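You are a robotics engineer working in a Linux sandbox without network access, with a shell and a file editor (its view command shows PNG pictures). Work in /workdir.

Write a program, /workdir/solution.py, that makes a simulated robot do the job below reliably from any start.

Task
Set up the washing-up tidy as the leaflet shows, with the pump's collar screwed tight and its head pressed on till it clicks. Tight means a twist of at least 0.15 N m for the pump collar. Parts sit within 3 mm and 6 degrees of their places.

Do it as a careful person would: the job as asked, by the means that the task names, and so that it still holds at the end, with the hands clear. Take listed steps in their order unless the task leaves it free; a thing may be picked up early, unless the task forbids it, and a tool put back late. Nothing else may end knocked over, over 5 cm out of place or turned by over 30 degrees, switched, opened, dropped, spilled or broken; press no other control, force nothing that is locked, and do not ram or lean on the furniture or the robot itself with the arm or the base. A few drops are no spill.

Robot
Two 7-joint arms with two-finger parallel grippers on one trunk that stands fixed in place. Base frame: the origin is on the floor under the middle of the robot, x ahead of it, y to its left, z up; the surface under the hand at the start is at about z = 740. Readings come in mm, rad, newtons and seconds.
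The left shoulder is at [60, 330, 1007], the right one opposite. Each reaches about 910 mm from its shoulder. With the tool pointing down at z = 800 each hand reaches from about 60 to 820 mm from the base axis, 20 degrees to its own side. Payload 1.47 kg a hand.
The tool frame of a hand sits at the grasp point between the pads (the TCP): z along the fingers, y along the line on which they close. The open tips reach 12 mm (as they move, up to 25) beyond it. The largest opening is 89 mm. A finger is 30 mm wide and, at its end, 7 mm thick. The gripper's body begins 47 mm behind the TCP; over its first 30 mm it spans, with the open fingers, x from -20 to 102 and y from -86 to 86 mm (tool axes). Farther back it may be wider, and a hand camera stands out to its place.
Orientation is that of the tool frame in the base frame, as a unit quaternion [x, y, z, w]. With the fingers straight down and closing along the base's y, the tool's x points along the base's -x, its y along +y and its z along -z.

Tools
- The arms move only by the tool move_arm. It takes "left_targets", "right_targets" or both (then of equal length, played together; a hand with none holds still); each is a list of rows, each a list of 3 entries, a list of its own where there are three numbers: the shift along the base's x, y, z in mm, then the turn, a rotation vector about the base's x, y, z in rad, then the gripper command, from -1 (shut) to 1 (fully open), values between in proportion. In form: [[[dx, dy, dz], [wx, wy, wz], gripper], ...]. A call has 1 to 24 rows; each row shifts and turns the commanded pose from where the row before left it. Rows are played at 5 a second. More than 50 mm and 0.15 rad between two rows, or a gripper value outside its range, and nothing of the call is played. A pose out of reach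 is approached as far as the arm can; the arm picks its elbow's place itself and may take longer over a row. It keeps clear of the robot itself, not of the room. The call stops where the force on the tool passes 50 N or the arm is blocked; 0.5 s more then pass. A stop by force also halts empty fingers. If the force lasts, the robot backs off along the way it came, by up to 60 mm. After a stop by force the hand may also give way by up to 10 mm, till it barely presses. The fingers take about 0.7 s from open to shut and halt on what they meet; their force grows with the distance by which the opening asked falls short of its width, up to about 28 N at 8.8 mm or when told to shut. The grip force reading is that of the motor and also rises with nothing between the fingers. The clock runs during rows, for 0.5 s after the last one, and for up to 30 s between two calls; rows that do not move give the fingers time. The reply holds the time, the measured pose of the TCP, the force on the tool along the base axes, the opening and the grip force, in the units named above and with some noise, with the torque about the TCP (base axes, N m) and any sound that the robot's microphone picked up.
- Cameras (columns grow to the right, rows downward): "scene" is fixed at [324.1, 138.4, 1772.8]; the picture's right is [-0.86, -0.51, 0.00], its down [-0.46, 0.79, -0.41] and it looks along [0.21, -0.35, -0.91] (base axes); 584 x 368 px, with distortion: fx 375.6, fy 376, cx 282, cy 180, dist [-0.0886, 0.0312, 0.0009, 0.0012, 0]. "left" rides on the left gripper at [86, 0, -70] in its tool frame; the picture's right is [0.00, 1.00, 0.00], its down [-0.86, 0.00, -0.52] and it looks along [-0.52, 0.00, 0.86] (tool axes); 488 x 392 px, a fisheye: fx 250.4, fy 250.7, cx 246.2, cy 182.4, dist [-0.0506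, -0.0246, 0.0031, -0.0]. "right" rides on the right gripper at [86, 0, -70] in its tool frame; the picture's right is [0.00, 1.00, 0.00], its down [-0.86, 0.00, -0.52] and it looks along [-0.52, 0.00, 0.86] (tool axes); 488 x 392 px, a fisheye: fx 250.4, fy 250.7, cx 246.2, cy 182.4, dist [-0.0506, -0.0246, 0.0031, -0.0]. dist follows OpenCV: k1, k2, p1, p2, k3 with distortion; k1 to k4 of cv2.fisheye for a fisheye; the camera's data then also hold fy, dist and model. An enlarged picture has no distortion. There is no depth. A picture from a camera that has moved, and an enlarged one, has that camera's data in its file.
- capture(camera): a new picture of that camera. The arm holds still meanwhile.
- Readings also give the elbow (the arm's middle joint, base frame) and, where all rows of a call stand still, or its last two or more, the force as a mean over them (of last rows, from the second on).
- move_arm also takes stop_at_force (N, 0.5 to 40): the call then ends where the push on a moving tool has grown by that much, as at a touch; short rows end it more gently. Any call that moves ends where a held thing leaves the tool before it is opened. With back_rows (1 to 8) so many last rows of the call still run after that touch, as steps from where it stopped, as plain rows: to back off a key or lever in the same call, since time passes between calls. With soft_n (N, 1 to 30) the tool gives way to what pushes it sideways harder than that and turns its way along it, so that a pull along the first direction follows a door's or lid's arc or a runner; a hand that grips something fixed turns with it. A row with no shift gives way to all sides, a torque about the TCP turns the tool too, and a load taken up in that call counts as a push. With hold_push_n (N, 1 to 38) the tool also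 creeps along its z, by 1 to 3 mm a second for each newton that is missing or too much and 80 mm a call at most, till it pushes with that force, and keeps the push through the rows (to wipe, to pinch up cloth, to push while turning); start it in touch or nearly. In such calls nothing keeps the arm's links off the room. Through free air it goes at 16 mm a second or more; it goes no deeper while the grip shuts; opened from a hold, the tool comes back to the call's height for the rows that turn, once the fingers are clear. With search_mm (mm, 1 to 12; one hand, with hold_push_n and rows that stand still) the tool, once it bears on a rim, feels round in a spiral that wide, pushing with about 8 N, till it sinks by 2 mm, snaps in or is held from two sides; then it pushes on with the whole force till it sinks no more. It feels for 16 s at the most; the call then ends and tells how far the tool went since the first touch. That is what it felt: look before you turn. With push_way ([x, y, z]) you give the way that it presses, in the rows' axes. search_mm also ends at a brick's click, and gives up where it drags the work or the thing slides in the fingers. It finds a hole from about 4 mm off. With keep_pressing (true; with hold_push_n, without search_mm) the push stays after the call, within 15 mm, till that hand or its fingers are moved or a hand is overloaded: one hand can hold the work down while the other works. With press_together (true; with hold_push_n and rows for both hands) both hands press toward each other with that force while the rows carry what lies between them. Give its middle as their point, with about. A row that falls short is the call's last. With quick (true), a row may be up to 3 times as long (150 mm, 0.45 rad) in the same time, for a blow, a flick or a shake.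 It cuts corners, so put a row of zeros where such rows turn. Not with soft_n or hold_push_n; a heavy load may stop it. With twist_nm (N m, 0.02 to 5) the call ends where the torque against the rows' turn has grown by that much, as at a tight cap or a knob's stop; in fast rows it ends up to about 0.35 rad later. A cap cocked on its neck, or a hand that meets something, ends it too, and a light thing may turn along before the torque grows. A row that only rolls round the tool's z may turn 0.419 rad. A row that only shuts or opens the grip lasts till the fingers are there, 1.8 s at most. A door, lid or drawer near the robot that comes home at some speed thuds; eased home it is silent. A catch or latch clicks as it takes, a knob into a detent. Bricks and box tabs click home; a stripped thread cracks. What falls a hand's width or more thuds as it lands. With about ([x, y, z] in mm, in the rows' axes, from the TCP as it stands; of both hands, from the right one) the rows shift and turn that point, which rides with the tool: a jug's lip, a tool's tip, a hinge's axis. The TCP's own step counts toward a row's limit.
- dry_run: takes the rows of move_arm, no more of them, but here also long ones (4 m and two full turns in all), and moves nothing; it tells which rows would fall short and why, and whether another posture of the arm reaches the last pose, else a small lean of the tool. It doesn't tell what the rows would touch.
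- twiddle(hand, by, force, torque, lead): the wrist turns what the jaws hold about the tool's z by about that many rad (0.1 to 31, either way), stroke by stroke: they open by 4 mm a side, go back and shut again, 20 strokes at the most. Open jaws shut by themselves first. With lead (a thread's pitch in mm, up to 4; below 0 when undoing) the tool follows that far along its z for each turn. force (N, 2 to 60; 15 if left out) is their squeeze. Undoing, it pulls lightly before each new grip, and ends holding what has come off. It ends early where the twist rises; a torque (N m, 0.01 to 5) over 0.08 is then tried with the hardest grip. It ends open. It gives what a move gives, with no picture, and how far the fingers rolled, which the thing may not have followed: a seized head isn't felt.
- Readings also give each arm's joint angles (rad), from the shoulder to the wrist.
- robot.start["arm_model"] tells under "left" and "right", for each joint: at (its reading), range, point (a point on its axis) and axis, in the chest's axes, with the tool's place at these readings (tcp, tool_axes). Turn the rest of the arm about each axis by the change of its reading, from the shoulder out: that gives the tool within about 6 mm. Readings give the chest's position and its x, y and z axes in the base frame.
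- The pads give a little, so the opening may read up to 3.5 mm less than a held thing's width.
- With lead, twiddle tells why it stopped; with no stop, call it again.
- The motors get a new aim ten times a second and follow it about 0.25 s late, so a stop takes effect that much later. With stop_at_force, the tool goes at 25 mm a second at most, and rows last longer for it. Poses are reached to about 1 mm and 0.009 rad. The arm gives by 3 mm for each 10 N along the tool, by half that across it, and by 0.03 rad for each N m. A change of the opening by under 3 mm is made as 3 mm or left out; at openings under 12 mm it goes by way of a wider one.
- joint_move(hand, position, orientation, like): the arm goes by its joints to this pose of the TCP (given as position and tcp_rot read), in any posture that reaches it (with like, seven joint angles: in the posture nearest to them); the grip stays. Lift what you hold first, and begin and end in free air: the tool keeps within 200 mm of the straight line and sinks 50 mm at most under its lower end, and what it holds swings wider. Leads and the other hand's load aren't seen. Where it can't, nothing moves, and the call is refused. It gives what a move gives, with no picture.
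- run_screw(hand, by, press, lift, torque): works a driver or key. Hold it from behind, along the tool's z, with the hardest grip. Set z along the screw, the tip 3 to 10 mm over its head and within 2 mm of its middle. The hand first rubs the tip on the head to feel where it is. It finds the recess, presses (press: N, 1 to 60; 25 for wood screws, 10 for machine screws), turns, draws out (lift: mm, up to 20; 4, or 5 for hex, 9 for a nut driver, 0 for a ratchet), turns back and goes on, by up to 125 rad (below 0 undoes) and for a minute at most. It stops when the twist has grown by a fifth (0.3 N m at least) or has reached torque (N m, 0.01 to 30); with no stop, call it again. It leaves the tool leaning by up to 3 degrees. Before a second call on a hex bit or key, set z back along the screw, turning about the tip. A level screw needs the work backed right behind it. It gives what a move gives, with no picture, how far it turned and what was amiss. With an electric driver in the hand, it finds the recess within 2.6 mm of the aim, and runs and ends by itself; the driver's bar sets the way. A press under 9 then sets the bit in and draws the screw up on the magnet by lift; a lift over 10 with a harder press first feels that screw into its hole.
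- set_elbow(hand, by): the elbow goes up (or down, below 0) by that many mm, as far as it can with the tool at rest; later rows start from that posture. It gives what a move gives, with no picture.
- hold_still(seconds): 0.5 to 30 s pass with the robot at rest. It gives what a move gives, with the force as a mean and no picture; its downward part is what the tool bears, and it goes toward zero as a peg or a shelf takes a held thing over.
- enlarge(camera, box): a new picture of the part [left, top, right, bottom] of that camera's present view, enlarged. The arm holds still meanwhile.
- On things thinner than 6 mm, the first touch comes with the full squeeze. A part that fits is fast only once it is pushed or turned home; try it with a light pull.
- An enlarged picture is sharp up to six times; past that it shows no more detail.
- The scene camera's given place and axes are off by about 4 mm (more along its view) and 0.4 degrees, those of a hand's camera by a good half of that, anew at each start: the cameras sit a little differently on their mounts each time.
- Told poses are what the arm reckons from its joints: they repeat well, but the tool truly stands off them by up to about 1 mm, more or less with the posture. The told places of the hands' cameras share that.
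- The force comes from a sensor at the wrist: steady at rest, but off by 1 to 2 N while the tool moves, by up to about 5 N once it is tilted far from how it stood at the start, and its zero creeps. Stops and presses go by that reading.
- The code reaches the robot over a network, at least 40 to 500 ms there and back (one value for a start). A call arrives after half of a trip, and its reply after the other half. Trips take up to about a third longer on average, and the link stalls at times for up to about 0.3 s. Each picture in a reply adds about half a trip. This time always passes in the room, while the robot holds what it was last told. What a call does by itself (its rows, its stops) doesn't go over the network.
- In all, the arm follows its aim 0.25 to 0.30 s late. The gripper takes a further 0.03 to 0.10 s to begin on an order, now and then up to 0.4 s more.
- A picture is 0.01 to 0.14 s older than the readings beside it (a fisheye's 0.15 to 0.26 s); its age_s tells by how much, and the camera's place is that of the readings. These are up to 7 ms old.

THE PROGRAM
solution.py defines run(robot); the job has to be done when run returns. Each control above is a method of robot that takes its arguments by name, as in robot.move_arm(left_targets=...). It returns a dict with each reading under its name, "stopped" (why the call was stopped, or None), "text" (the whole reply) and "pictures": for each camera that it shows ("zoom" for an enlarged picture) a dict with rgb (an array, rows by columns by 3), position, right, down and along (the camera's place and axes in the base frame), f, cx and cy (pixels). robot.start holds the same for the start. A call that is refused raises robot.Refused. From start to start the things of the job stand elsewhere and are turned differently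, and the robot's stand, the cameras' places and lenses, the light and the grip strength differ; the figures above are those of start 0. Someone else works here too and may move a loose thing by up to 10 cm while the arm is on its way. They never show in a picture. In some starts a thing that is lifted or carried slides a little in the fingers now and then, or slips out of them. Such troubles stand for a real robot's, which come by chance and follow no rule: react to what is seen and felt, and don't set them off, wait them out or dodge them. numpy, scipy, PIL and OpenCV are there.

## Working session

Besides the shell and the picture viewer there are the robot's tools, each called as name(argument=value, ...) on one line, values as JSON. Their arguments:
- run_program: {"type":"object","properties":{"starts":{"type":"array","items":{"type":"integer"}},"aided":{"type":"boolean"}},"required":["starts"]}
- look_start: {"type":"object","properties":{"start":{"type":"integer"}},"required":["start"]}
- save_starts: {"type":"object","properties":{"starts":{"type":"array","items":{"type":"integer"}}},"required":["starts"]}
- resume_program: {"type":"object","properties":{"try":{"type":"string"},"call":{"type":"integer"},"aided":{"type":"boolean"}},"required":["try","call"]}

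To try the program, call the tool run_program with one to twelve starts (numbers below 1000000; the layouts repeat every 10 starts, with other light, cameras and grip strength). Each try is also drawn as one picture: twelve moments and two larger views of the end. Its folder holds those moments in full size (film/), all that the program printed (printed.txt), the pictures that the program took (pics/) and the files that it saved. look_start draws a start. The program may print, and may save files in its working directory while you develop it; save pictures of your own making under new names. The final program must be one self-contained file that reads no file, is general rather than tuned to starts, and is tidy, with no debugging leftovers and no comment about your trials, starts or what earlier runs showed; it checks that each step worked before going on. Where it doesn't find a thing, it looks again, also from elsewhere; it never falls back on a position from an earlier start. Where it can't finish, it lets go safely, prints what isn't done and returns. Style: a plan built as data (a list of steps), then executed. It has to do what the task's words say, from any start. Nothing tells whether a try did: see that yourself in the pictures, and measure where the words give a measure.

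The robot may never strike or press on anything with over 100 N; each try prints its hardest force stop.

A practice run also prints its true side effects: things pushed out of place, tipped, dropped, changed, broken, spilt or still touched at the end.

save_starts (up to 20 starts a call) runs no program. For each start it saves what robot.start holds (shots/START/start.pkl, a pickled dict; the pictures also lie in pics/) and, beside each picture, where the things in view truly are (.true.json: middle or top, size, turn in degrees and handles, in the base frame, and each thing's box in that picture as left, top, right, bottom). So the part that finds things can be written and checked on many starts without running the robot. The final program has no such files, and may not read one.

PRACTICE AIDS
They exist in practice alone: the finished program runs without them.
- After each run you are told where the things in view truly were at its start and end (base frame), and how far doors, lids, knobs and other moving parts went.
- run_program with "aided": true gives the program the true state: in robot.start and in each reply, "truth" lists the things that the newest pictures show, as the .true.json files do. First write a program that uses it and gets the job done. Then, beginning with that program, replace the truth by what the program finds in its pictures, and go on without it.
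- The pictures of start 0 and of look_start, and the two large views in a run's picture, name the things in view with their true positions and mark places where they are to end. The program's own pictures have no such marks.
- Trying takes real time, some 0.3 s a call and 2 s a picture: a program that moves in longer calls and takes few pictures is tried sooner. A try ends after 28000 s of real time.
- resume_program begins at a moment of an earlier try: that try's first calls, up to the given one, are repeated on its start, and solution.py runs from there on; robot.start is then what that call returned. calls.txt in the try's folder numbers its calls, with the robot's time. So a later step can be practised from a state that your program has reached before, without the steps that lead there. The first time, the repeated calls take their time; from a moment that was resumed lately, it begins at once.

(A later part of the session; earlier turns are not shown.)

```bash
cd /workdir && cat src/g_rig.py src/h_sight.py
```

```text
# ---------------------------------------------------------------- moving and looking

UNSEEN = TABLE + 235                # till the bench has been looked over, things are taken to stand this high
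WALLS = np.array([420, -595])       # the bench's back and side wall, from the tray's middle


class Setback(Exception):
    """Something didn't go as meant; the step is taken up anew."""


class Refusal(Setback):
    """The robot refused a call."""


class Rig:
    """The robot with its arms, and what is known of the things on the bench."""

    def __init__(self, robot):
        self.robot, self.things = robot, make_things()
        self.seats = make_seats(self.things)
        self.arms = [Arm(hand, robot.start) for hand in ('left', 'right')]
        self.floor = UNSEEN     # the hands stay above this
        self.settled = True
        self.clicks = 0         # how many have been heard

    @contextmanager
    def keeping_above(self, floor):
        self.floor = floor
        try:
            yield
        finally:
            self.floor = TABLE if self.things.leaflet.pose is not None else UNSEEN

    def other(self, arm):
        return self.arms[arm is self.arms[0]]

    def placed(self, *but):
        """The things whose poses are known, but for these."""
        lost = [rider for thing in vars(self.things).values() if thing.pose is None for rider in thing.stack]
        return [thing for thing in vars(self.things).values() if thing not in lost and thing not in but]

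    def seats_of(self, thing):
        """Those seats and holders of a thing whose places are known."""
        return [seat for seat in vars(self.seats).values() if seat.part is thing and {seat.base, seat.frame} <= set(self.placed())]

    def homes(self, thing):
        """For each of them, the poses in which it may be there."""
        return [seat.likely_poses for seat in self.seats_of(thing)]

    def room(self, arm, *but, parked=False):
        """The arm's surroundings without its load and the things named, if need be with the other arm taken as parked."""
        other = self.other(arm)
        balls = other.balls((PARKED if parked else other.joints)[None])[0]
        return Room(self.placed(arm.held, *but), balls, self.floor, self.walls(arm))

    def walls(self, arm):
        """Where the walls are; till the tray shows that, the arm goes no farther out than it has to."""
        if self.things.tray.pose is not None:
            return WALLS + self.things.tray.pose[:2, 3]
        limbs = arm.limb_balls(arm.joints[None])[0]
        return 950, min(-520, (limbs[:, 1] - limbs[:, 3]).min() - FAR)

    def call(self, control, **arguments):
        """Runs a control that gives readings, and tells why it was stopped, if it was."""
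        try:
            reply = getattr(self.robot, control)(**arguments)
        except self.robot.Refused as refusal:
            log('   refused', control, refusal)  # dev
            raise Refusal(f'{control} was refused: {refusal}') from refusal
        watch_reply(self, control, arguments, reply)  # dev
        self.settled = control == 'hold_still'
        self.clicks += any(word in reply['text'].partition('heard:')[2] for word in ('snap', 'click'))
        for arm in self.arms:
            arm.read(reply)
        for arm in self.arms:
            if arm.held and arm.opening < 2:
                thing, arm.held = arm.held, None
                thing.lose()
                raise Setback(f'the {thing.name} slipped out of the fingers')
        return reply['stopped']

    def play(self, arm, rows, **options):
        """Plays (shift, turn) rows with the gripper as it is told to be."""
        rows = [[list(map(float, shift)), list(map(float, turn)), arm.order] for shift, turn in rows]
        for first in range(0, len(rows), 24):
            stopped = self.call('move_arm', **{f'{arm.hand}_targets': rows[first:first + 24]}, **options)
            if stopped:
                return stopped
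        return None

    def slide(self, arm, target, step=20.0, **options):
        """Moves the tool along a straight line, by `step` mm a row."""
        twist = twist_between(arm.tool, target, np.zeros(3))
        count = int(max(length(twist[:3]) / step, length(twist[3:]) / 0.08)) + 1
        return self.play(arm, [(twist[:3] / count, twist[3:] / count)] * count, **options)

    def open_to(self, arm, opening):
        arm.held, arm.order = None, float(np.clip(opening / 44 - 1, -1, 1))
        self.play(arm, [(np.zeros(3), np.zeros(3))])

    def take_posture(self, arm, joints, tool=None, halvings=2):
        tool = arm.tools(joints[None])[0] if tool is None else tool
        try:
            stopped = self.call('joint_move', hand=arm.hand, position=tool[:3, 3].tolist(), like=joints.tolist(),
                                orientation=Rotation.from_matrix(tool[:3, :3]).as_quat().tolist())
        except Refusal:
            if not halvings:
                raise
            self.take_posture(arm, (arm.joints + joints) / 2, halvings=halvings - 1)
            return self.take_posture(arm, joints, tool, halvings - 1)
        if np.abs(arm.joints - joints).max() > 0.25: log('   posture', np.round(joints, 2), 'got', arm.joints)  # dev
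        if stopped:
            raise Setback(f'the {arm.hand} arm was stopped on its way: {stopped}')

    def follow(self, arm, route, tool=None):
        for joints in route[:-1]:
            self.take_posture(arm, joints)
        self.take_posture(arm, route[-1], tool)

    def park(self, arm):
        if np.abs(arm.joints - PARKED)[:6].max() > 0.1:
            route = find_route(arm, self.room(arm), np.append(PARKED[:6], np.clip(arm.joints[6], -2.5, 2.5)))
            if route is None:
                raise Setback(f'the {arm.hand} arm has no free way back')
            self.follow(arm, route)

    def travel(self, arm, tool, work):
        """Brings the tool through free air to a pose from which it can slide on to the pose `work`."""
        at_work, _ = arm.solve(work[None])
        (joints,), _ = arm.solve(tool[None], at_work)
        if self.room(arm).to_other_arm(arm.balls(np.vstack([at_work, np.linspace(arm.joints, joints, 12)]))).min() < 60:
            self.park(self.other(arm))
        route = find_route(arm, self.room(arm), joints)
        if route is None:
            self.park(self.other(arm))
            route = find_route(arm, self.room(arm), joints)
        if route is None:
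            raise Setback(f'the {arm.hand} arm has no free way there')
        self.follow(arm, route, tool)

    def snap(self, arm, points):
        """An enlarged picture of these points from where the camera is, or None if it doesn't face them."""
        lens, local = arm.lens, carry(inv(arm.tool @ CAMERA), points)
        angle = angle_between(local, Z)
        bent = angle * (1 + sum(k * angle ** (2 * i + 2) for i, k in enumerate(lens['dist'])))
        pixels = unit(local[:, :2]) * (lens['f'] * bent)[:, None] + (lens['cx'], lens['cy'])
        centre, half = (pixels.min(axis=0) + pixels.max(axis=0)) / 2, np.clip(np.ptp(pixels, axis=0).max() / 2, 30, 150)
        size = np.array(lens['rgb'].shape[1::-1])
        if (centre < 0).any() or (centre > size).any():
            return None
        centre = np.clip(centre, half + 1, size - half - 1)
        if not self.settled:
            self.call('hold_still', seconds=0.5)
        reply = self.robot.enlarge(camera=arm.hand, box=[int(v) for v in (*(centre - half), *(centre + half))])
        balls = np.vstack([each.balls(each.joints[None], loaded=False)[0] for each in self.arms])
        return View(reply['pictures']['zoom'], arm, balls)

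    def watch(self, arm, points, unlike=(), but=(), distances=(270, 370, 470), steepness=0.72):
        """Brings the camera to where it sees the points well, and tells whether it got there."""
        room = self.room(arm)
        for joints in plan_view(arm, room, self.room(arm, *but), points, unlike, distances, steepness):
            if np.array_equal(joints, arm.joints):
                return True
            route = find_route(arm, room, joints)
            if route:
                self.follow(arm, route)
                return True
        return False


# ---------------------------------------------------------------- finding and measuring the things

TALLEST = TABLE + 170                           # no part stands higher
AREA = np.array([(-270, -560), (370, 500)])     # where parts may lie, from the tray's middle
TILES = [(-70, -280), (220, -280), (220, 0), (-70, 0), (-70, 290), (220, 290)]


def corners(thing, margin, pose=None):
    """The corners of the box round a thing."""
    box = zip(thing.mesh.points.min(axis=0) - margin, thing.mesh.points.max(axis=0) + margin)
    return carry(thing.pose if pose is None else pose, list(itertools.product(*box)))


def landmarks(thing, pose=None):
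    return carry(thing.pose if pose is None else pose, thing.balls[5::10, :3])


def patch(centre, half):
    """Points spread over a square of the bench."""
    return np.array([(centre[0] + a, centre[1] + b, TABLE + 20) for a, b in itertools.product((-half, 0, half), repeat=2)])


def nearer_arm(rig, point):
    return min(rig.arms, key=lambda arm: abs(arm.pivots[0, 1] - point[1]))


def two_views(rig, points, frame, but, worker=None):
    """Pictures of `frame` by both cameras, from different sides; a worker's camera stays where it is."""
    if worker is None:
        worker = nearer_arm(rig, points.mean(axis=0))
        if length((rig.other(worker).tool[:3, 3] - points.mean(axis=0))[:2]) < 150:
            rig.park(rig.other(worker))
        rig.watch(worker, points, but=but)
    rig.watch(rig.other(worker), points, [(worker.tool @ CAMERA)[:3, 3]], but)
    views = [view for view in (rig.snap(rig.other(worker), frame), rig.snap(worker, frame)) if view]
    if not views:
        raise Setback('neither camera faces the work')
    return views


def identify(rig, thing, pose, worker=None):
    """Takes a close look at where a thing is thought to lie; if it is there or near by, it takes the pose seen."""
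    views = two_views(rig, landmarks(thing, pose), corners(thing, 22, pose), thing.stack, worker)
    search = Search(thing, views, rig.placed(thing))
    rivals = search.candidates(carry(pose, thing.mesh.middle)[:2] + [[-30], [30]], rig.homes(thing), 2400)
    guess = search.best([pose] + rivals[:4])
    if guess:
        thing.move_to(guess.pose)
    return guess is not None


def look_over(rig, centre, earlier):
    """Pictures a square of the bench from above, from another side than the earlier pictures of it."""
    arm = nearer_arm(rig, centre)
    if abs(rig.other(arm).tool[1, 3] - centre[1]) < 330:
        rig.park(rig.other(arm))
    rig.watch(arm, patch(centre, 80), [view.eye for view in earlier], [rig.things.tray], (400, 470), 0.95)
    return [view for view in [rig.snap(arm, patch(centre, 165))] if view]


def seek(rig, things):
    """Looks for lost things: first round where they last were, then all over the bench, then from other sides."""
    middle = (rig.things.tray.last if rig.things.tray.pose is None else rig.things.tray.pose)[:2, 3]
    nearby = [tuple(carry(thing.last, thing.mesh.middle)[:2]) for thing in things if thing.last is not None]
    tiles, pictures = [tuple(middle + tile) for tile in TILES], {}
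    for arm in rig.arms:
        rig.park(arm)
    with rig.keeping_above(TALLEST):
        for centres in filter(None, [2 * nearby, tiles, tiles, tiles]):
            for centre in centres:
                pictures[centre] = pictures.get(centre, []) + look_over(rig, centre, pictures.get(centre, []))
            views = sum(pictures.values(), [])
            if centres is tiles:
                measure(rig, [Guess(thing, thing.pose, LEVEL) for thing in (rig.things.board, rig.things.leaflet)], views)
            for thing in (thing for thing in things if thing.pose is None and views):
                poses = Search(thing, views, rig.placed()).candidates(middle + AREA, rig.homes(thing))
                log('  seek', thing.name, [(carry(p, thing.mesh.middle).round().tolist(), round(MERITS[id(p)], 2)) for p in poses[:3]])  # dev
                poses = [seat.pose for seat in rig.seats_of(thing) if seat.base is rig.things.board and thing.last is None] + poses
                for _ in range(3):
                    if not poses or identify(rig, thing, poses[0]):
                        break
                    tried = carry(poses[0], thing.mesh.middle)
                    poses = [pose for pose in poses if length(carry(pose, thing.mesh.middle) - tried) > 25]
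            if all(thing.pose is not None for thing in things):
                return


def need(rig, *things):
    """Makes sure that the poses of these things are known."""
    for thing in things:
        if thing.pose is None:
            seek(rig, [thing])
        if thing.pose is None:
            raise Setback(f'the {thing.name} is not to be found')


def overview(rig):
    """Finds the board, the tray and the leaflet in wide pictures from high up."""
    fixtures, views = (rig.things.board, rig.things.tray, rig.things.leaflet), []
    for _ in range(3):
        for arm in rig.arms:
            centre = (640, 0.35 * arm.pivots[0, 1])
            rig.park(rig.other(arm))
            rig.watch(arm, patch(centre, 100), [view.eye for view in views if view.arm is arm], (), (520, 600), 0.9)
            views += [view for view in [rig.snap(arm, patch(centre, 330))] if view]
            arm.white = np.median([view.rgb[::4, ::4] for view in views if view.arm is arm], axis=(0, 1, 2))
        for thing in (thing for thing in fixtures if thing.pose is None):
            search = Search(thing, views, rig.placed())
            guess = search.best(search.candidates(BENCH, count=30000)[:4])
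            thing.pose = guess and guess.pose
        if all(thing.pose is not None for thing in fixtures):
            return
    raise Setback('the board, the tray and the leaflet are not all in sight')


def calibrate(rig):
    """Finds how the cameras sit on their mounts, from pictures of the tray from six sides."""
    tray, views = rig.things.tray, []
    for _, arm in itertools.product(range(3), rig.arms):
        rig.park(rig.other(arm))
        rig.watch(arm, landmarks(tray), [view.eye for view in views if view.arm is arm], [tray], (280, 340))
        views += [view for view in [rig.snap(arm, corners(tray, 12))] if view]
    guess, = fit([Guess(tray, tray.pose, LEVEL * [1, 1, 0.3, 1, 1, 1])], views, [], WIDE + FINE, True, 500)
    show(guess, views, [])  # dev
    for arm in rig.arms: log('   mount', np.round(twist_between(np.eye(4), arm.mount, np.zeros(3)) * [1, 1, 1, 57.3, 57.3, 57.3], 2))  # dev
    if guess.score < SURE:
        tray.lose()
        raise Setback('the tray is not where it seemed to be')
    tray.pose = guess.pose


def survey(rig):
    things = rig.things
    with rig.keeping_above(UNSEEN):
        overview(rig)
    with rig.keeping_above(TALLEST):
        calibrate(rig)
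    seek(rig, [things.barrel, things.rail, things.flask, things.cradle, things.brush, things.dish, things.head, things.collar])


def measure(rig, guesses, views):
    """Fits the guesses to the views together. Things that fit take their new poses; the others are given back."""
    others = [(thing.mesh, thing.pose) for thing in rig.placed(*(guess.thing for guess in guesses))]
    fit(guesses, views, others, WIDE + FINE)
    for guess in guesses: show(guess, views, others + [g.body for g in guesses if g is not guess], guess.score < SURE)  # dev
    for guess in reversed(guesses):
        if guess.score > SURE:
            guess.thing.move_to(guess.pose)
    for arm in rig.arms:
        if arm.held:
            arm.hold = inv(arm.tool) @ arm.held.pose
    return [guess.thing for guess in guesses if guess.score <= SURE]


def first_guess(rig, thing, views, twists, pivot):
    """A guess at the pose of a thing that may have been shifted and turned about the pivot by one of these twists."""
    others = [(other.mesh, other.pose) for other in rig.placed(thing)]
    tries = [fit([Guess(thing, twisted(thing.pose, twist, pivot), LOOSE)], views, others, WIDE + FINE[:2])[0]
             for twist in [np.zeros(6)] + twists]
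    return Guess(thing, max(tries, key=lambda guess: guess.score * (1.06 if guess is tries[0] else 1)).pose, LOOSE)


def guess_hold(rig, arm, views):
    """A guess at the pose of what is held, which may have slid or swung between the pads."""
    twists = [np.hstack([-sag * Z, swing * DEG * arm.tool[:3, 1]]) for sag in (0, 8) for swing in (-36, -18, -7, 7, 18, 36)]
    return first_guess(rig, arm.held, views, twists, arm.tool[:3, 3])


def guess_lean(rig, thing, views):
    """A guess at the pose of a thing that was stood up and may have tipped."""
    return first_guess(rig, thing, views, [np.hstack([np.zeros(3), 5 * DEG * axis]) for axis in (X, Y, -X, -Y)], thing.pose[:3, 3])


def seat_views(rig, seat, worker=None):
    """Two pictures of a part and the rim of its seat."""
    rim = carry(seat.pose, list(itertools.product((-25, 25), (-25, 25), (seat.depth - 15, seat.depth))))
    points = np.vstack([landmarks(seat.part)[::2], rim[1::2] + 8 * Z])
    return two_views(rig, points, np.vstack([corners(seat.part, 10), rim]), seat.part.stack, worker)


def inspect(rig, seat, worker=None):
    """Measures a part against its seat and tells whether it sits there."""
    part, base = seat.part, seat.base
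    views = seat_views(rig, seat, worker)
    unseen = measure(rig, [guess_lean(rig, part, views), Guess(base, base.pose, LEVEL)], views)
    for thing in unseen:
        thing.lose()
    if unseen:
        raise Setback(f'the {unseen[0].name} is not seen in its place')
    log('   seated miss', np.round(seat.miss * [1, 1, 1, 57.3, 57.3, 57.3], 1), seat.holds)  # dev
    base.riders = [rider for rider in base.riders if rider is not part] + [part] * bool(seat.holds)
    return seat.holds
```

```bash
cd /workdir && cat src/j_job.py dev/hooks.py dev/build.py dev/brief.sh
```

```text
# ---------------------------------------------------------------- handling the parts

TIGHT = 0.23        # the twist to which the collar is screwed, in N m
PITCH = 3.0         # of its thread


def come_near(rig, arm, at, grip):
    """Brings the hand, opened for a grip, to where it can slide in to the pose `at`."""
    rig.open_to(arm, gap_for(grip['width']))
    rig.travel(arm, withdrawn(at, grip['stand_off']), at)


def close_on(rig, arm, thing, at, grip):
    """Slides the fingers round a thing, shuts them and checks that they hold it."""
    blocked = rig.slide(arm, withdrawn(at, grip['stand_off'] - 12), 5, stop_at_force=6)
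    if not blocked and rig.slide(arm, at, 4, stop_at_force=5):
        rig.slide(arm, withdrawn(arm.tool, 1.5))
    blocked = length((arm.tool - at)[:3, 3]) > 4.5
    if not blocked:
        rig.open_to(arm, 0)
    log('   gripped', arm.opening, 'of', grip['width'], 'off', np.round(twist_between(at, arm.tool, np.zeros(3))[:3], 1), 'force', arm.force)  # dev
    if blocked or abs(arm.opening - grip['width'] + 1) > 3.5:
        let_go(rig, arm, grip)
        thing.lose()
        raise Setback(f'the fingers missed the {thing.name}')


def let_go(rig, arm, grip):
    rig.open_to(arm, gap_for(grip['width']))
    rig.slide(arm, withdrawn(arm.tool, grip['stand_off']), 5, stop_at_force=12)


def pick_up(rig, thing, move):
    """Takes a last look at a thing, lifts it and measures how it lies in the fingers; False if it is not as planned."""
    arm, grip, thing.pose = move.arm, move.grip, move.start
    come_near(rig, arm, move.start @ grip['tool'], grip)
    if not identify(rig, thing, move.start, arm):
        thing.lose()
        raise Setback(f'the {thing.name} is not where it was')
    change = twist_between(move.start, thing.pose, thing.mesh.middle)
    if length(change[:3]) > 5 or length(change[3:]) > 9 * DEG:
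        log('   changed', np.round(change, 2))  # dev
        return False
    close_on(rig, arm, thing, thing.pose @ grip['tool'], grip)
    rise = rig.room(arm, thing).rise(thing, thing.pose)
    arm.held, arm.hold, arm.grip, arm.source = thing, inv(arm.tool) @ thing.pose, grip, arm.tool
    if rig.slide(arm, shifted(arm.tool, rise * Z), 5, stop_at_force=12):
        release_at(rig, arm, arm.source)
        thing.lose()
        raise Setback(f'the {thing.name} does not come free')
    views = two_views(rig, landmarks(thing), corners(thing, 18), [thing], arm)
    if measure(rig, [guess_hold(rig, arm, views)], views):
        raise Setback(f'the {thing.name} is not seen in the fingers')
    return True


def lower(rig, arm, at, height):
    """Lowers the tool to `at`, gently from that height on, till its load bears; tells how far above `at` that was."""
    for above, step, force in ((height, 4, 6), (3, 3, 6), (-8, 1, 4)):
        if arm.tool[2, 3] > at[2, 3] + above and rig.slide(arm, shifted(at, above * Z), step, stop_at_force=force):
            break
    log('   bears at', np.round(twist_between(at, arm.tool, np.zeros(3)) * [1, 1, 1, 57.3, 57.3, 57.3], 1), 'force', arm.force)  # dev
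    return arm.tool[2, 3] - at[2, 3]


def release_at(rig, arm, at):
    lower(rig, arm, at, 10)
    let_go(rig, arm, arm.grip)


def set_down(rig, arm, at):
    """Carries the load to where the tool has the pose `at`, and leaves it there."""
    rig.travel(arm, shifted(at, rig.room(arm).rise(arm.held, at @ arm.hold) * Z), at)
    release_at(rig, arm, at)


def line_up(rig, arm, seat):
    """Holds the load just over its seat, lined up by sight, and gives the tool's pose that seats it."""
    for _ in range(4):
        views = seat_views(rig, seat, arm)
        unseen = measure(rig, [guess_hold(rig, arm, views), Guess(seat.base, seat.base.pose, LEVEL)], views)
        if seat.base in unseen:
            seat.base.lose()
        if unseen:
            raise Setback(f'the {unseen[0].name} is not seen where it should be')
        miss, at = seat.miss, seat.nearest @ inv(arm.hold)
        log('   miss', np.round(miss * [1, 1, 1, 57.3, 57.3, 57.3], 1))  # dev
        rig.slide(arm, shifted(at, (seat.depth + HOVER) * Z), 5, stop_at_force=6)
        if length(miss[:2]) < 3 and length(miss[3:]) < 3 * DEG:
            return at
    raise Setback(f'the {seat.part.name} does not stay in line')


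def push_down(rig, arm, depth, most):
    """Presses straight down in small steps till a click, that depth or that many newtons; then eases off."""
    touch, unloaded, clicks = arm.tool, arm.force, rig.clicks
    for _ in range(14):
        sunk = touch[2, 3] - arm.tool[2, 3]
        if rig.clicks > clicks or sunk > depth or arm.force[2] - unloaded[2] > most:
            break
        rig.slide(arm, shifted(touch, -(sunk + 3) * Z), 1.5)
        log('   push', np.round((arm.tool - touch)[:3, 3], 1), arm.force - unloaded, rig.clicks)  # dev
    for _ in range(4):
        if arm.force[2] - unloaded[2] > 3:
            rig.slide(arm, shifted(arm.tool, (arm.force - unloaded) * (0.25, 0.25, 0.55)), 3)
            log('   ease', np.round((arm.tool - touch)[:3, 3], 1), arm.force - unloaded)  # dev


def put_in(rig, seat, move):
    """Carries the load to its seat and lowers it in; where it stands on the rim, it is lined up anew."""
    arm, hover = move.arm, (seat.depth + HOVER) * Z
    at = move.end @ inv(arm.hold)
    rig.travel(arm, shifted(at, hover + 15 * Z), at)
    for attempt in range(3):
        rig.slide(arm, shifted(at, hover), 5, stop_at_force=6)
        at = line_up(rig, arm, seat)
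        at = meddle(at, seat, attempt)  # dev
        short = lower(rig, arm, at, seat.depth + 2.5)
        if short > seat.loose + 4 and attempt:
            rig.play(arm, [(np.zeros(3), np.zeros(3))], search_mm=4, hold_push_n=8, push_way=[0, 0, -1])
            short = arm.tool[2, 3] - at[2, 3]
            log('   searched', np.round((arm.tool - at)[:3, 3], 1), arm.force)  # dev
        if short < seat.loose + 4:
            if seat.push:
                push_down(rig, arm, short + 2, seat.push)
            return let_go(rig, arm, move.grip)
        rig.slide(arm, shifted(arm.tool, hover - short * Z), 5, stop_at_force=12)
    raise Setback(f'the {seat.part.name} does not go in')


def next_move(rig, seat):
    move = plan_move({arm: rig.room(arm, seat.part, parked=True) for arm in rig.arms}, seat, rig.things.board)
    if move is None:
        raise Setback(f'there is no way to move the {seat.part.name}')
    log('  move', seat.part.name, describe(move))  # dev
    return move


def fit_part(rig, seat):
    """Brings a part to its seat, if need be by way of the board, and sees that it sits."""
    need(rig, seat.frame, seat.base, seat.part)
    if length(seat.miss[:3]) < 15 and inspect(rig, seat):
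        return
    for _ in range(5):
        if not pick_up(rig, seat.part, next_move(rig, seat)):
            continue
        move = next_move(rig, seat)
        if not move.final:
            set_down(rig, move.arm, move.end @ inv(move.arm.hold))
            continue
        put_in(rig, seat, move)
        if inspect(rig, seat, move.arm):
            return
    raise Setback(f'the {seat.part.name} does not get to its place')


def come_over(rig, seat, grips):
    """Brings a hand straight over a part on the pump's axis; gives the arm, the grip and the pose to slide down to."""
    def upright():
        return pose_of(seat.part.middle, seat.nearest[:3, :3] @ facing) @ pose_of(-seat.part.mesh.middle)

    facing = rot(-seat.miss[5] * Z)
    rated = [(best_turns(arm, rig.room(arm, seat.part, parked=True), seat.part, [upright()], grips, 25), arm) for arm in rig.arms]
    ((costs,), (poses,)), arm = min(rated, key=lambda pair: pair[0][0].min())
    if not np.isfinite(costs.min()):
        raise Setback(f'no hand gets over the {seat.part.name}')
    grip, pose = grips[np.argmin(costs)], poses[np.argmin(costs)]
    come_near(rig, arm, pose @ grip['tool'], grip)
    if not inspect(rig, seat, arm):
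        raise Setback(f'the {seat.part.name} has come off')
    return arm, grip, shifted(pose, seat.part.middle - carry(pose, seat.part.mesh.middle)) @ grip['tool']


def top_grips(thing):
    return thing.grips[(thing.grips['flaw'] == 0) & (thing.grips['tool'][:, 2, 2] < -0.999)]


def screw_on(rig, seat):
    """Puts the collar on the flask's neck and turns it till the twist rises."""
    if seat.part not in seat.base.riders or seat.part.pose is None or seat.base.pose is None:
        fit_part(rig, seat)
    arm, grip, at = come_over(rig, seat, top_grips(seat.part))
    close_on(rig, arm, seat.part, at, grip)
    stopped = rig.call('twiddle', hand=arm.hand, by=22, force=20, torque=TIGHT, lead=PITCH)
    seat.part.pose = shifted(seat.part.pose, (arm.tool[2, 3] - at[2, 3]) * Z)
    let_go(rig, arm, grip)
    if not inspect(rig, seat, arm) or 'torque' not in (stopped or '') or seat.miss[2] < -3:
        raise Setback(f'the {seat.part.name} is not tight yet')


def press_on(rig, seat):
    """Puts the head on the pump's stem; unless it has clicked by then, the finger tips press it home."""
    clicks = rig.clicks
    fit_part(rig, seat)
    if rig.clicks == clicks or seat.miss[2] < -3:
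        top = pose_of((seat.part.mesh.points[:, 2].max() + tip_length(0)) * Z, UPSIDE_DOWN)
        arm, grip, at = come_over(rig, seat, np.concatenate([seat.part.grip(spin @ top, 0) for spin in spins(ROUND)]))
        rig.open_to(arm, 0)
        lower(rig, arm, at, 6)
        push_down(rig, arm, seat.loose + 4, 36)
        rig.slide(arm, shifted(at, 25 * Z))
        if not inspect(rig, seat, arm) or seat.miss[2] < -3:
            raise Setback(f'the {seat.part.name} is not home yet')


def turn_true(rig, seat):
    """Turns the head on its stem till the spout points as the leaflet shows."""
    need(rig, seat.frame, seat.base, seat.part)
    for _ in range(3):
        if abs(seat.miss[5]) < 3.5 * DEG:
            return
        arm, grip, at = come_over(rig, seat, top_grips(seat.part))
        close_on(rig, arm, seat.part, at, grip)
        turn = np.hstack([np.zeros(5), seat.miss[5]])
        rig.slide(arm, twisted(arm.tool, turn, arm.tool[:3, 3]))
        seat.part.pose = twisted(seat.part.pose, turn, arm.tool[:3, 3])
        let_go(rig, arm, grip)
        inspect(rig, seat, arm)
    raise Setback(f'the {seat.part.name} does not stay turned')


def look_all_over(rig, *seats):
    """Looks at the finished tidy, and sees to any part that no longer sits."""
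    tray = rig.things.tray
    need(rig, tray, *(seat.part for seat in seats))
    points = np.vstack([landmarks(seat.part)[::6] for seat in seats])
    views = two_views(rig, points, np.vstack([corners(thing, 5) for thing in tray.stack]), tray.stack)
    unseen = measure(rig, [Guess(thing, thing.pose, LEVEL) for thing in [seat.part for seat in reversed(seats)] + [tray]], views)
    for seat in seats:
        log('   final', seat.part.name, np.round(seat.miss * [1, 1, 1, 57.3, 57.3, 57.3], 1), seat.holds, seat.part in unseen)  # dev
    for seat in [seat for seat in seats if seat.part in unseen or not seat.holds]:
        fit_part(rig, seat)


def draw_back(rig):
    for arm in rig.arms:
        rig.park(arm)


def clear_hands(rig):
    """Puts back what is held, or at least down, and draws the hands away from the bench."""
    for arm in sorted(rig.arms, key=lambda arm: arm.held is not None):
        thing = arm.held
        with suppress(Setback):
            if arm.tool[2, 3] < TALLEST + 40:
                rig.slide(arm, shifted(arm.tool, (rig.room(arm).rise(thing, thing.pose) if thing else 50) * Z), 5, stop_at_force=8)
            if thing:
                set_down(rig, arm, arm.source)
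        with suppress(Setback):
            if arm.held:
                release_at(rig, arm, shifted(arm.tool, (TABLE - carry(thing.pose, thing.feet)[:, 2].min()) * Z))
            rig.park(arm)
        if thing:
            thing.lose()


# ---------------------------------------------------------------- the plan

TRIES = 6


@dataclass
class Step:
    title: str
    action: callable
    seats: tuple = ()


def make_plan(seats):
    return [Step('find the tray and the parts', survey),
            Step('set the sponge cradle into the middle pocket', fit_part, (seats.cradle,)),
            Step('set the brush dish into the round pocket', fit_part, (seats.dish,)),
            Step('stand the brush in its dish', fit_part, (seats.brush,)),
            Step('stand the flask in the square pocket', fit_part, (seats.flask,)),
            Step('hang the pump barrel in the flask', fit_part, (seats.barrel,)),
            Step('screw the collar on tight', screw_on, (seats.collar,)),
            Step('press the pump head on till it clicks', press_on, (seats.head,)),
            Step('point the spout at the cradle', turn_true, (seats.head,)),
            Step('stand the cloth rail in its holes', fit_part, (seats.rail,)),
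            Step('check that all still sits', look_all_over, (seats.cradle, seats.dish, seats.brush, seats.flask, seats.head, seats.rail)),
            Step('draw the hands back', draw_back)]


def perform(rig, step):
    """Carries out a step, beginning it anew after a setback; tells whether it was done."""
    for _ in range(TRIES):
        try:
            step.action(rig, *step.seats)
            return True
        except Setback as setback:
            print(f'{step.title}: {setback}')
            clear_hands(rig)
    return False


def run(robot):
    robot = Counted(robot)  # dev
    rig = Rig(robot)
    rig = maybe_resumed(rig)  # dev
    plan = make_plan(rig.seats)
    for done, step in enumerate(plan):
        if skip_step(rig, done, step): continue  # dev
        if not perform(rig, step):
            print('Not done:', '; '.join(step.title for step in plan[done:]))
            verdict(rig)  # dev
            return
    print('The washing-up tidy is set up.')
    verdict(rig)  # dev


# ======================================================== development only
import pickle, time, re, os, traceback
from PIL import Image
np.set_printoptions(suppress=True, linewidth=200, precision=2)
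SHOWN, MERITS, NOTED, LAST = [], {}, [], {}
_LOG = []
def log(*a):
    if not _LOG: _LOG.append(open('log.txt', 'w') if not os.getcwd().rstrip('/') == '/workdir' else __import__('sys').stdout)
    print(*a, file=_LOG[0], flush=True)
_print = print
def print(*a, **k):
    if 'file' not in k and _LOG and _LOG[0].name == 'log.txt': log('>>>', *a)
    _print(*a, **k)
def describe(m):
    a, b = m.start @ m.grip['tool'], m.end @ m.grip['tool']
    f = lambda t: 'tilt %.0f az %.0f cam %.0f' % (angle_between(t[:3, 2], -Z) / DEG, heading(t[:3, 2]) / DEG, heading(t[:3, 0]) / DEG)
    return '%s cost %.1f w %.0f flaw %.1f final %s | %s -> %s at %s up %s' % (m.arm.hand, m.cost, m.grip['width'], m.grip['flaw'], m.final, f(a), f(b), np.round(m.end[:3, 3]), np.round(m.end[:3, 2], 1))
def overlay(v, mesh, pose, others):
    im = np.clip(v.rgb * 1.3, 0, 255).astype('u1').copy()
    for u in v.project(carry(pose, v.outline(mesh, pose, 300, others)[0]))[0]:
        cv2.circle(im, (int(round(u[0])), int(round(u[1]))), 1, (255, 0, 255), -1)
    up = -v.pose[2, :2]
    k = int(round(np.arctan2(up[0], up[1]) / (np.pi / 2))) % 4
    return np.ascontiguousarray(np.rot90(im, -k))
def note(search, g):
    NOTED.append('t%.0f s%.2f g%.0f c%.2f' % (angle_between(g.pose[:3, 2], Z) / DEG, g.score, g.gain, search.rate(g.pose[None], 2.0)[1][0]))
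def show(g, views, others, bad=False):
    n = len(SHOWN); SHOWN.append(g.thing.name)
    log('   [%d]%s %s mid %s tilt %.1f yaw %.1f score %.2f %s share %s moved %.1f' % (n, ' BAD' * bool(bad), g.thing.name, np.round(g.middle, 1), angle_between(g.pose[:3, 2], Z) / DEG, heading(g.pose[:3, 0]) / DEG, g.score, g.scores, g.shares,
        length(g.middle - g.thing.middle) if g.thing.pose is not None else -1), '{%s}' % ' | '.join(NOTED) if len(NOTED) > 1 or (bad and NOTED) else '')
    NOTED.clear()
    if views and _LOG[0].name == 'log.txt':
        os.makedirs('fits', exist_ok=True)
        Image.fromarray(np.hstack([cv2.resize(overlay(v, *g.body, others), (488, 488)) for v in views[:6]])).save('fits/%03d.jpg' % n, quality=88)
        pickle.dump(dict(name=g.thing.name, pose=g.pose, views=[v.raw for v in views], poses={k: t.pose for k, t in vars(LAST['rig'].things).items()}, mounts={a.hand: a.mount for a in LAST['rig'].arms}, whites={a.hand: a.white for a in LAST['rig'].arms}), open('fits/%03d.pkl' % n, 'wb'))
_V0 = View.__init__
def _vinit(s, p, a, b):
    _V0(s, p, a, b); s.raw = dict(hand=a.hand, pic={k: v for k, v in p.items() if k != 'rgb'}, png=cv2.imencode('.png', p['rgb'])[1], balls=b.astype('f4'))
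View.__init__ = _vinit
NAMES = {'tidy tray': 'tray', 'tidy parts board': 'board', 'sponge cradle': 'cradle', 'brush dish': 'dish', 'palm brush': 'brush', 'square flask': 'flask', 'pump barrel': 'barrel', 'pump collar': 'collar', 'pump head': 'head', 'cloth rail': 'rail'}
def watch_reply(rig, control, arguments, reply):
    LAST['t'] = reply.get('t'); LAST['rig'] = rig
    heard = reply['text'].partition('heard:')[2].split('\n')[0]
    stop = reply['stopped'] or ''
    if heard or (stop and not ('as much as was asked' in stop and arguments.get('stop_at_force', 0) <= 4)) or control == 'twiddle' or 'search_mm' in arguments:
        extra = [l for l in reply['text'].split('\n') if re.match('fingers|strokes|search|felt', l)]
        log('   ! call %d t %.0f' % (rig.robot.n, reply['t']), control, arguments.get('stop_at_force', ''), stop[:150], 'HEARD' * bool(heard), heard, *extra)
        if 'search_mm' in arguments: log(reply['text'].split('\n')[-3:])
class Counted:
    def __init__(s, robot): s.r, s.n, s.start, s.Refused = robot, 0, robot.start, robot.Refused
    def __getattr__(s, name):
        f = getattr(s.r, name)
        def g(**k):
            r = f(**k); s.n += 1
            return r
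        return g
RESUME = None
def skip_step(rig, k, step):
    if RESUME and k < RESUME['step']: return True
    st = {'poses': {n: t.pose for n, t in vars(rig.things).items()}, 'lasts': {n: t.last for n, t in vars(rig.things).items()}, 'riders': {n: [r.name for r in t.riders] for n, t in vars(rig.things).items()},
          'mounts': [a.mount for a in rig.arms], 'whites': [a.white for a in rig.arms], 'orders': [a.order for a in rig.arms], 'joints': [a.joints for a in rig.arms], 'call': rig.robot.n, 'step': k,
          'start': {n: v for n, v in rig.robot.start.items() if n != 'pictures'}, 'lens': {a.hand: {**a.lens, 'rgb': np.zeros(a.lens['rgb'].shape[:2] + (0,))} for a in rig.arms}}
    pickle.dump(st, open('state%d.pkl' % k, 'wb')); log('STEP', k, step.title, 'call', rig.robot.n, 't', LAST.get('t'), 'cpu %.0f' % time.process_time())
def restore(robot, st):
    robot.start = {**st['start'], 'pictures': st['lens']}; robot.n = st['call']
    rig = Rig(robot); by = {t.name: t for t in vars(rig.things).values()}
    for n, p in st['poses'].items():
        t = getattr(rig.things, n); t.pose, t.last, t.riders = p, st['lasts'][n], [by[r] for r in st['riders'][n]]
    for a, m, o, w, j in zip(rig.arms, st['mounts'], st['orders'], st['whites'], st['joints']): a.mount, a.order, a.white, a.joints = m, o, w, j; a.tool = a.tools(j[None])[0]
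    rig.floor = TABLE; LAST['rig'] = rig
    return rig
def maybe_resumed(rig):
    log('start')
    if not RESUME: return rig
    rig = restore(rig.robot, RESUME); rig.call('hold_still', seconds=0.5)
    return rig
def meddle(at, seat, attempt): return at
def verdict(rig): log('END call', rig.robot.n, 't', LAST.get('t'), 'cpu %.0f' % time.process_time())
import sys, glob, re, pickle
final = '--final' in sys.argv
text = ''.join(open(f).read() for f in sorted(glob.glob('/workdir/src/*.py')))
if final:
    text = ''.join(l for l in text.splitlines(True) if not l.rstrip().endswith('# dev'))
else:
    text += open('/workdir/dev/hooks.py').read()
    for f in sys.argv[1:]:
        if f.endswith('.pkl'):
            text += 'RESUME = pickle.loads(%r)\n' % open(f, 'rb').read(); print('resume at call', pickle.load(open(f, 'rb'))['call'])
        else: text += open(f).read()
open('/workdir/solution.py', 'w').write(text)
compile(text, 'solution.py', 'exec'); print(len(text.splitlines()), 'lines')
#!/bin/bash
# brief.sh run : the notable lines of a run's log
grep -E "BAD|>>>|^   !|  move |changed|refused|posture|searched|False|STEP|END|seek" runs/$1/log.txt | sed -E 's/np.float64//g; s/: the force on the tool changed by.*//; s/ cpu [0-9]+//' | cut -c1-${2:-210}
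```

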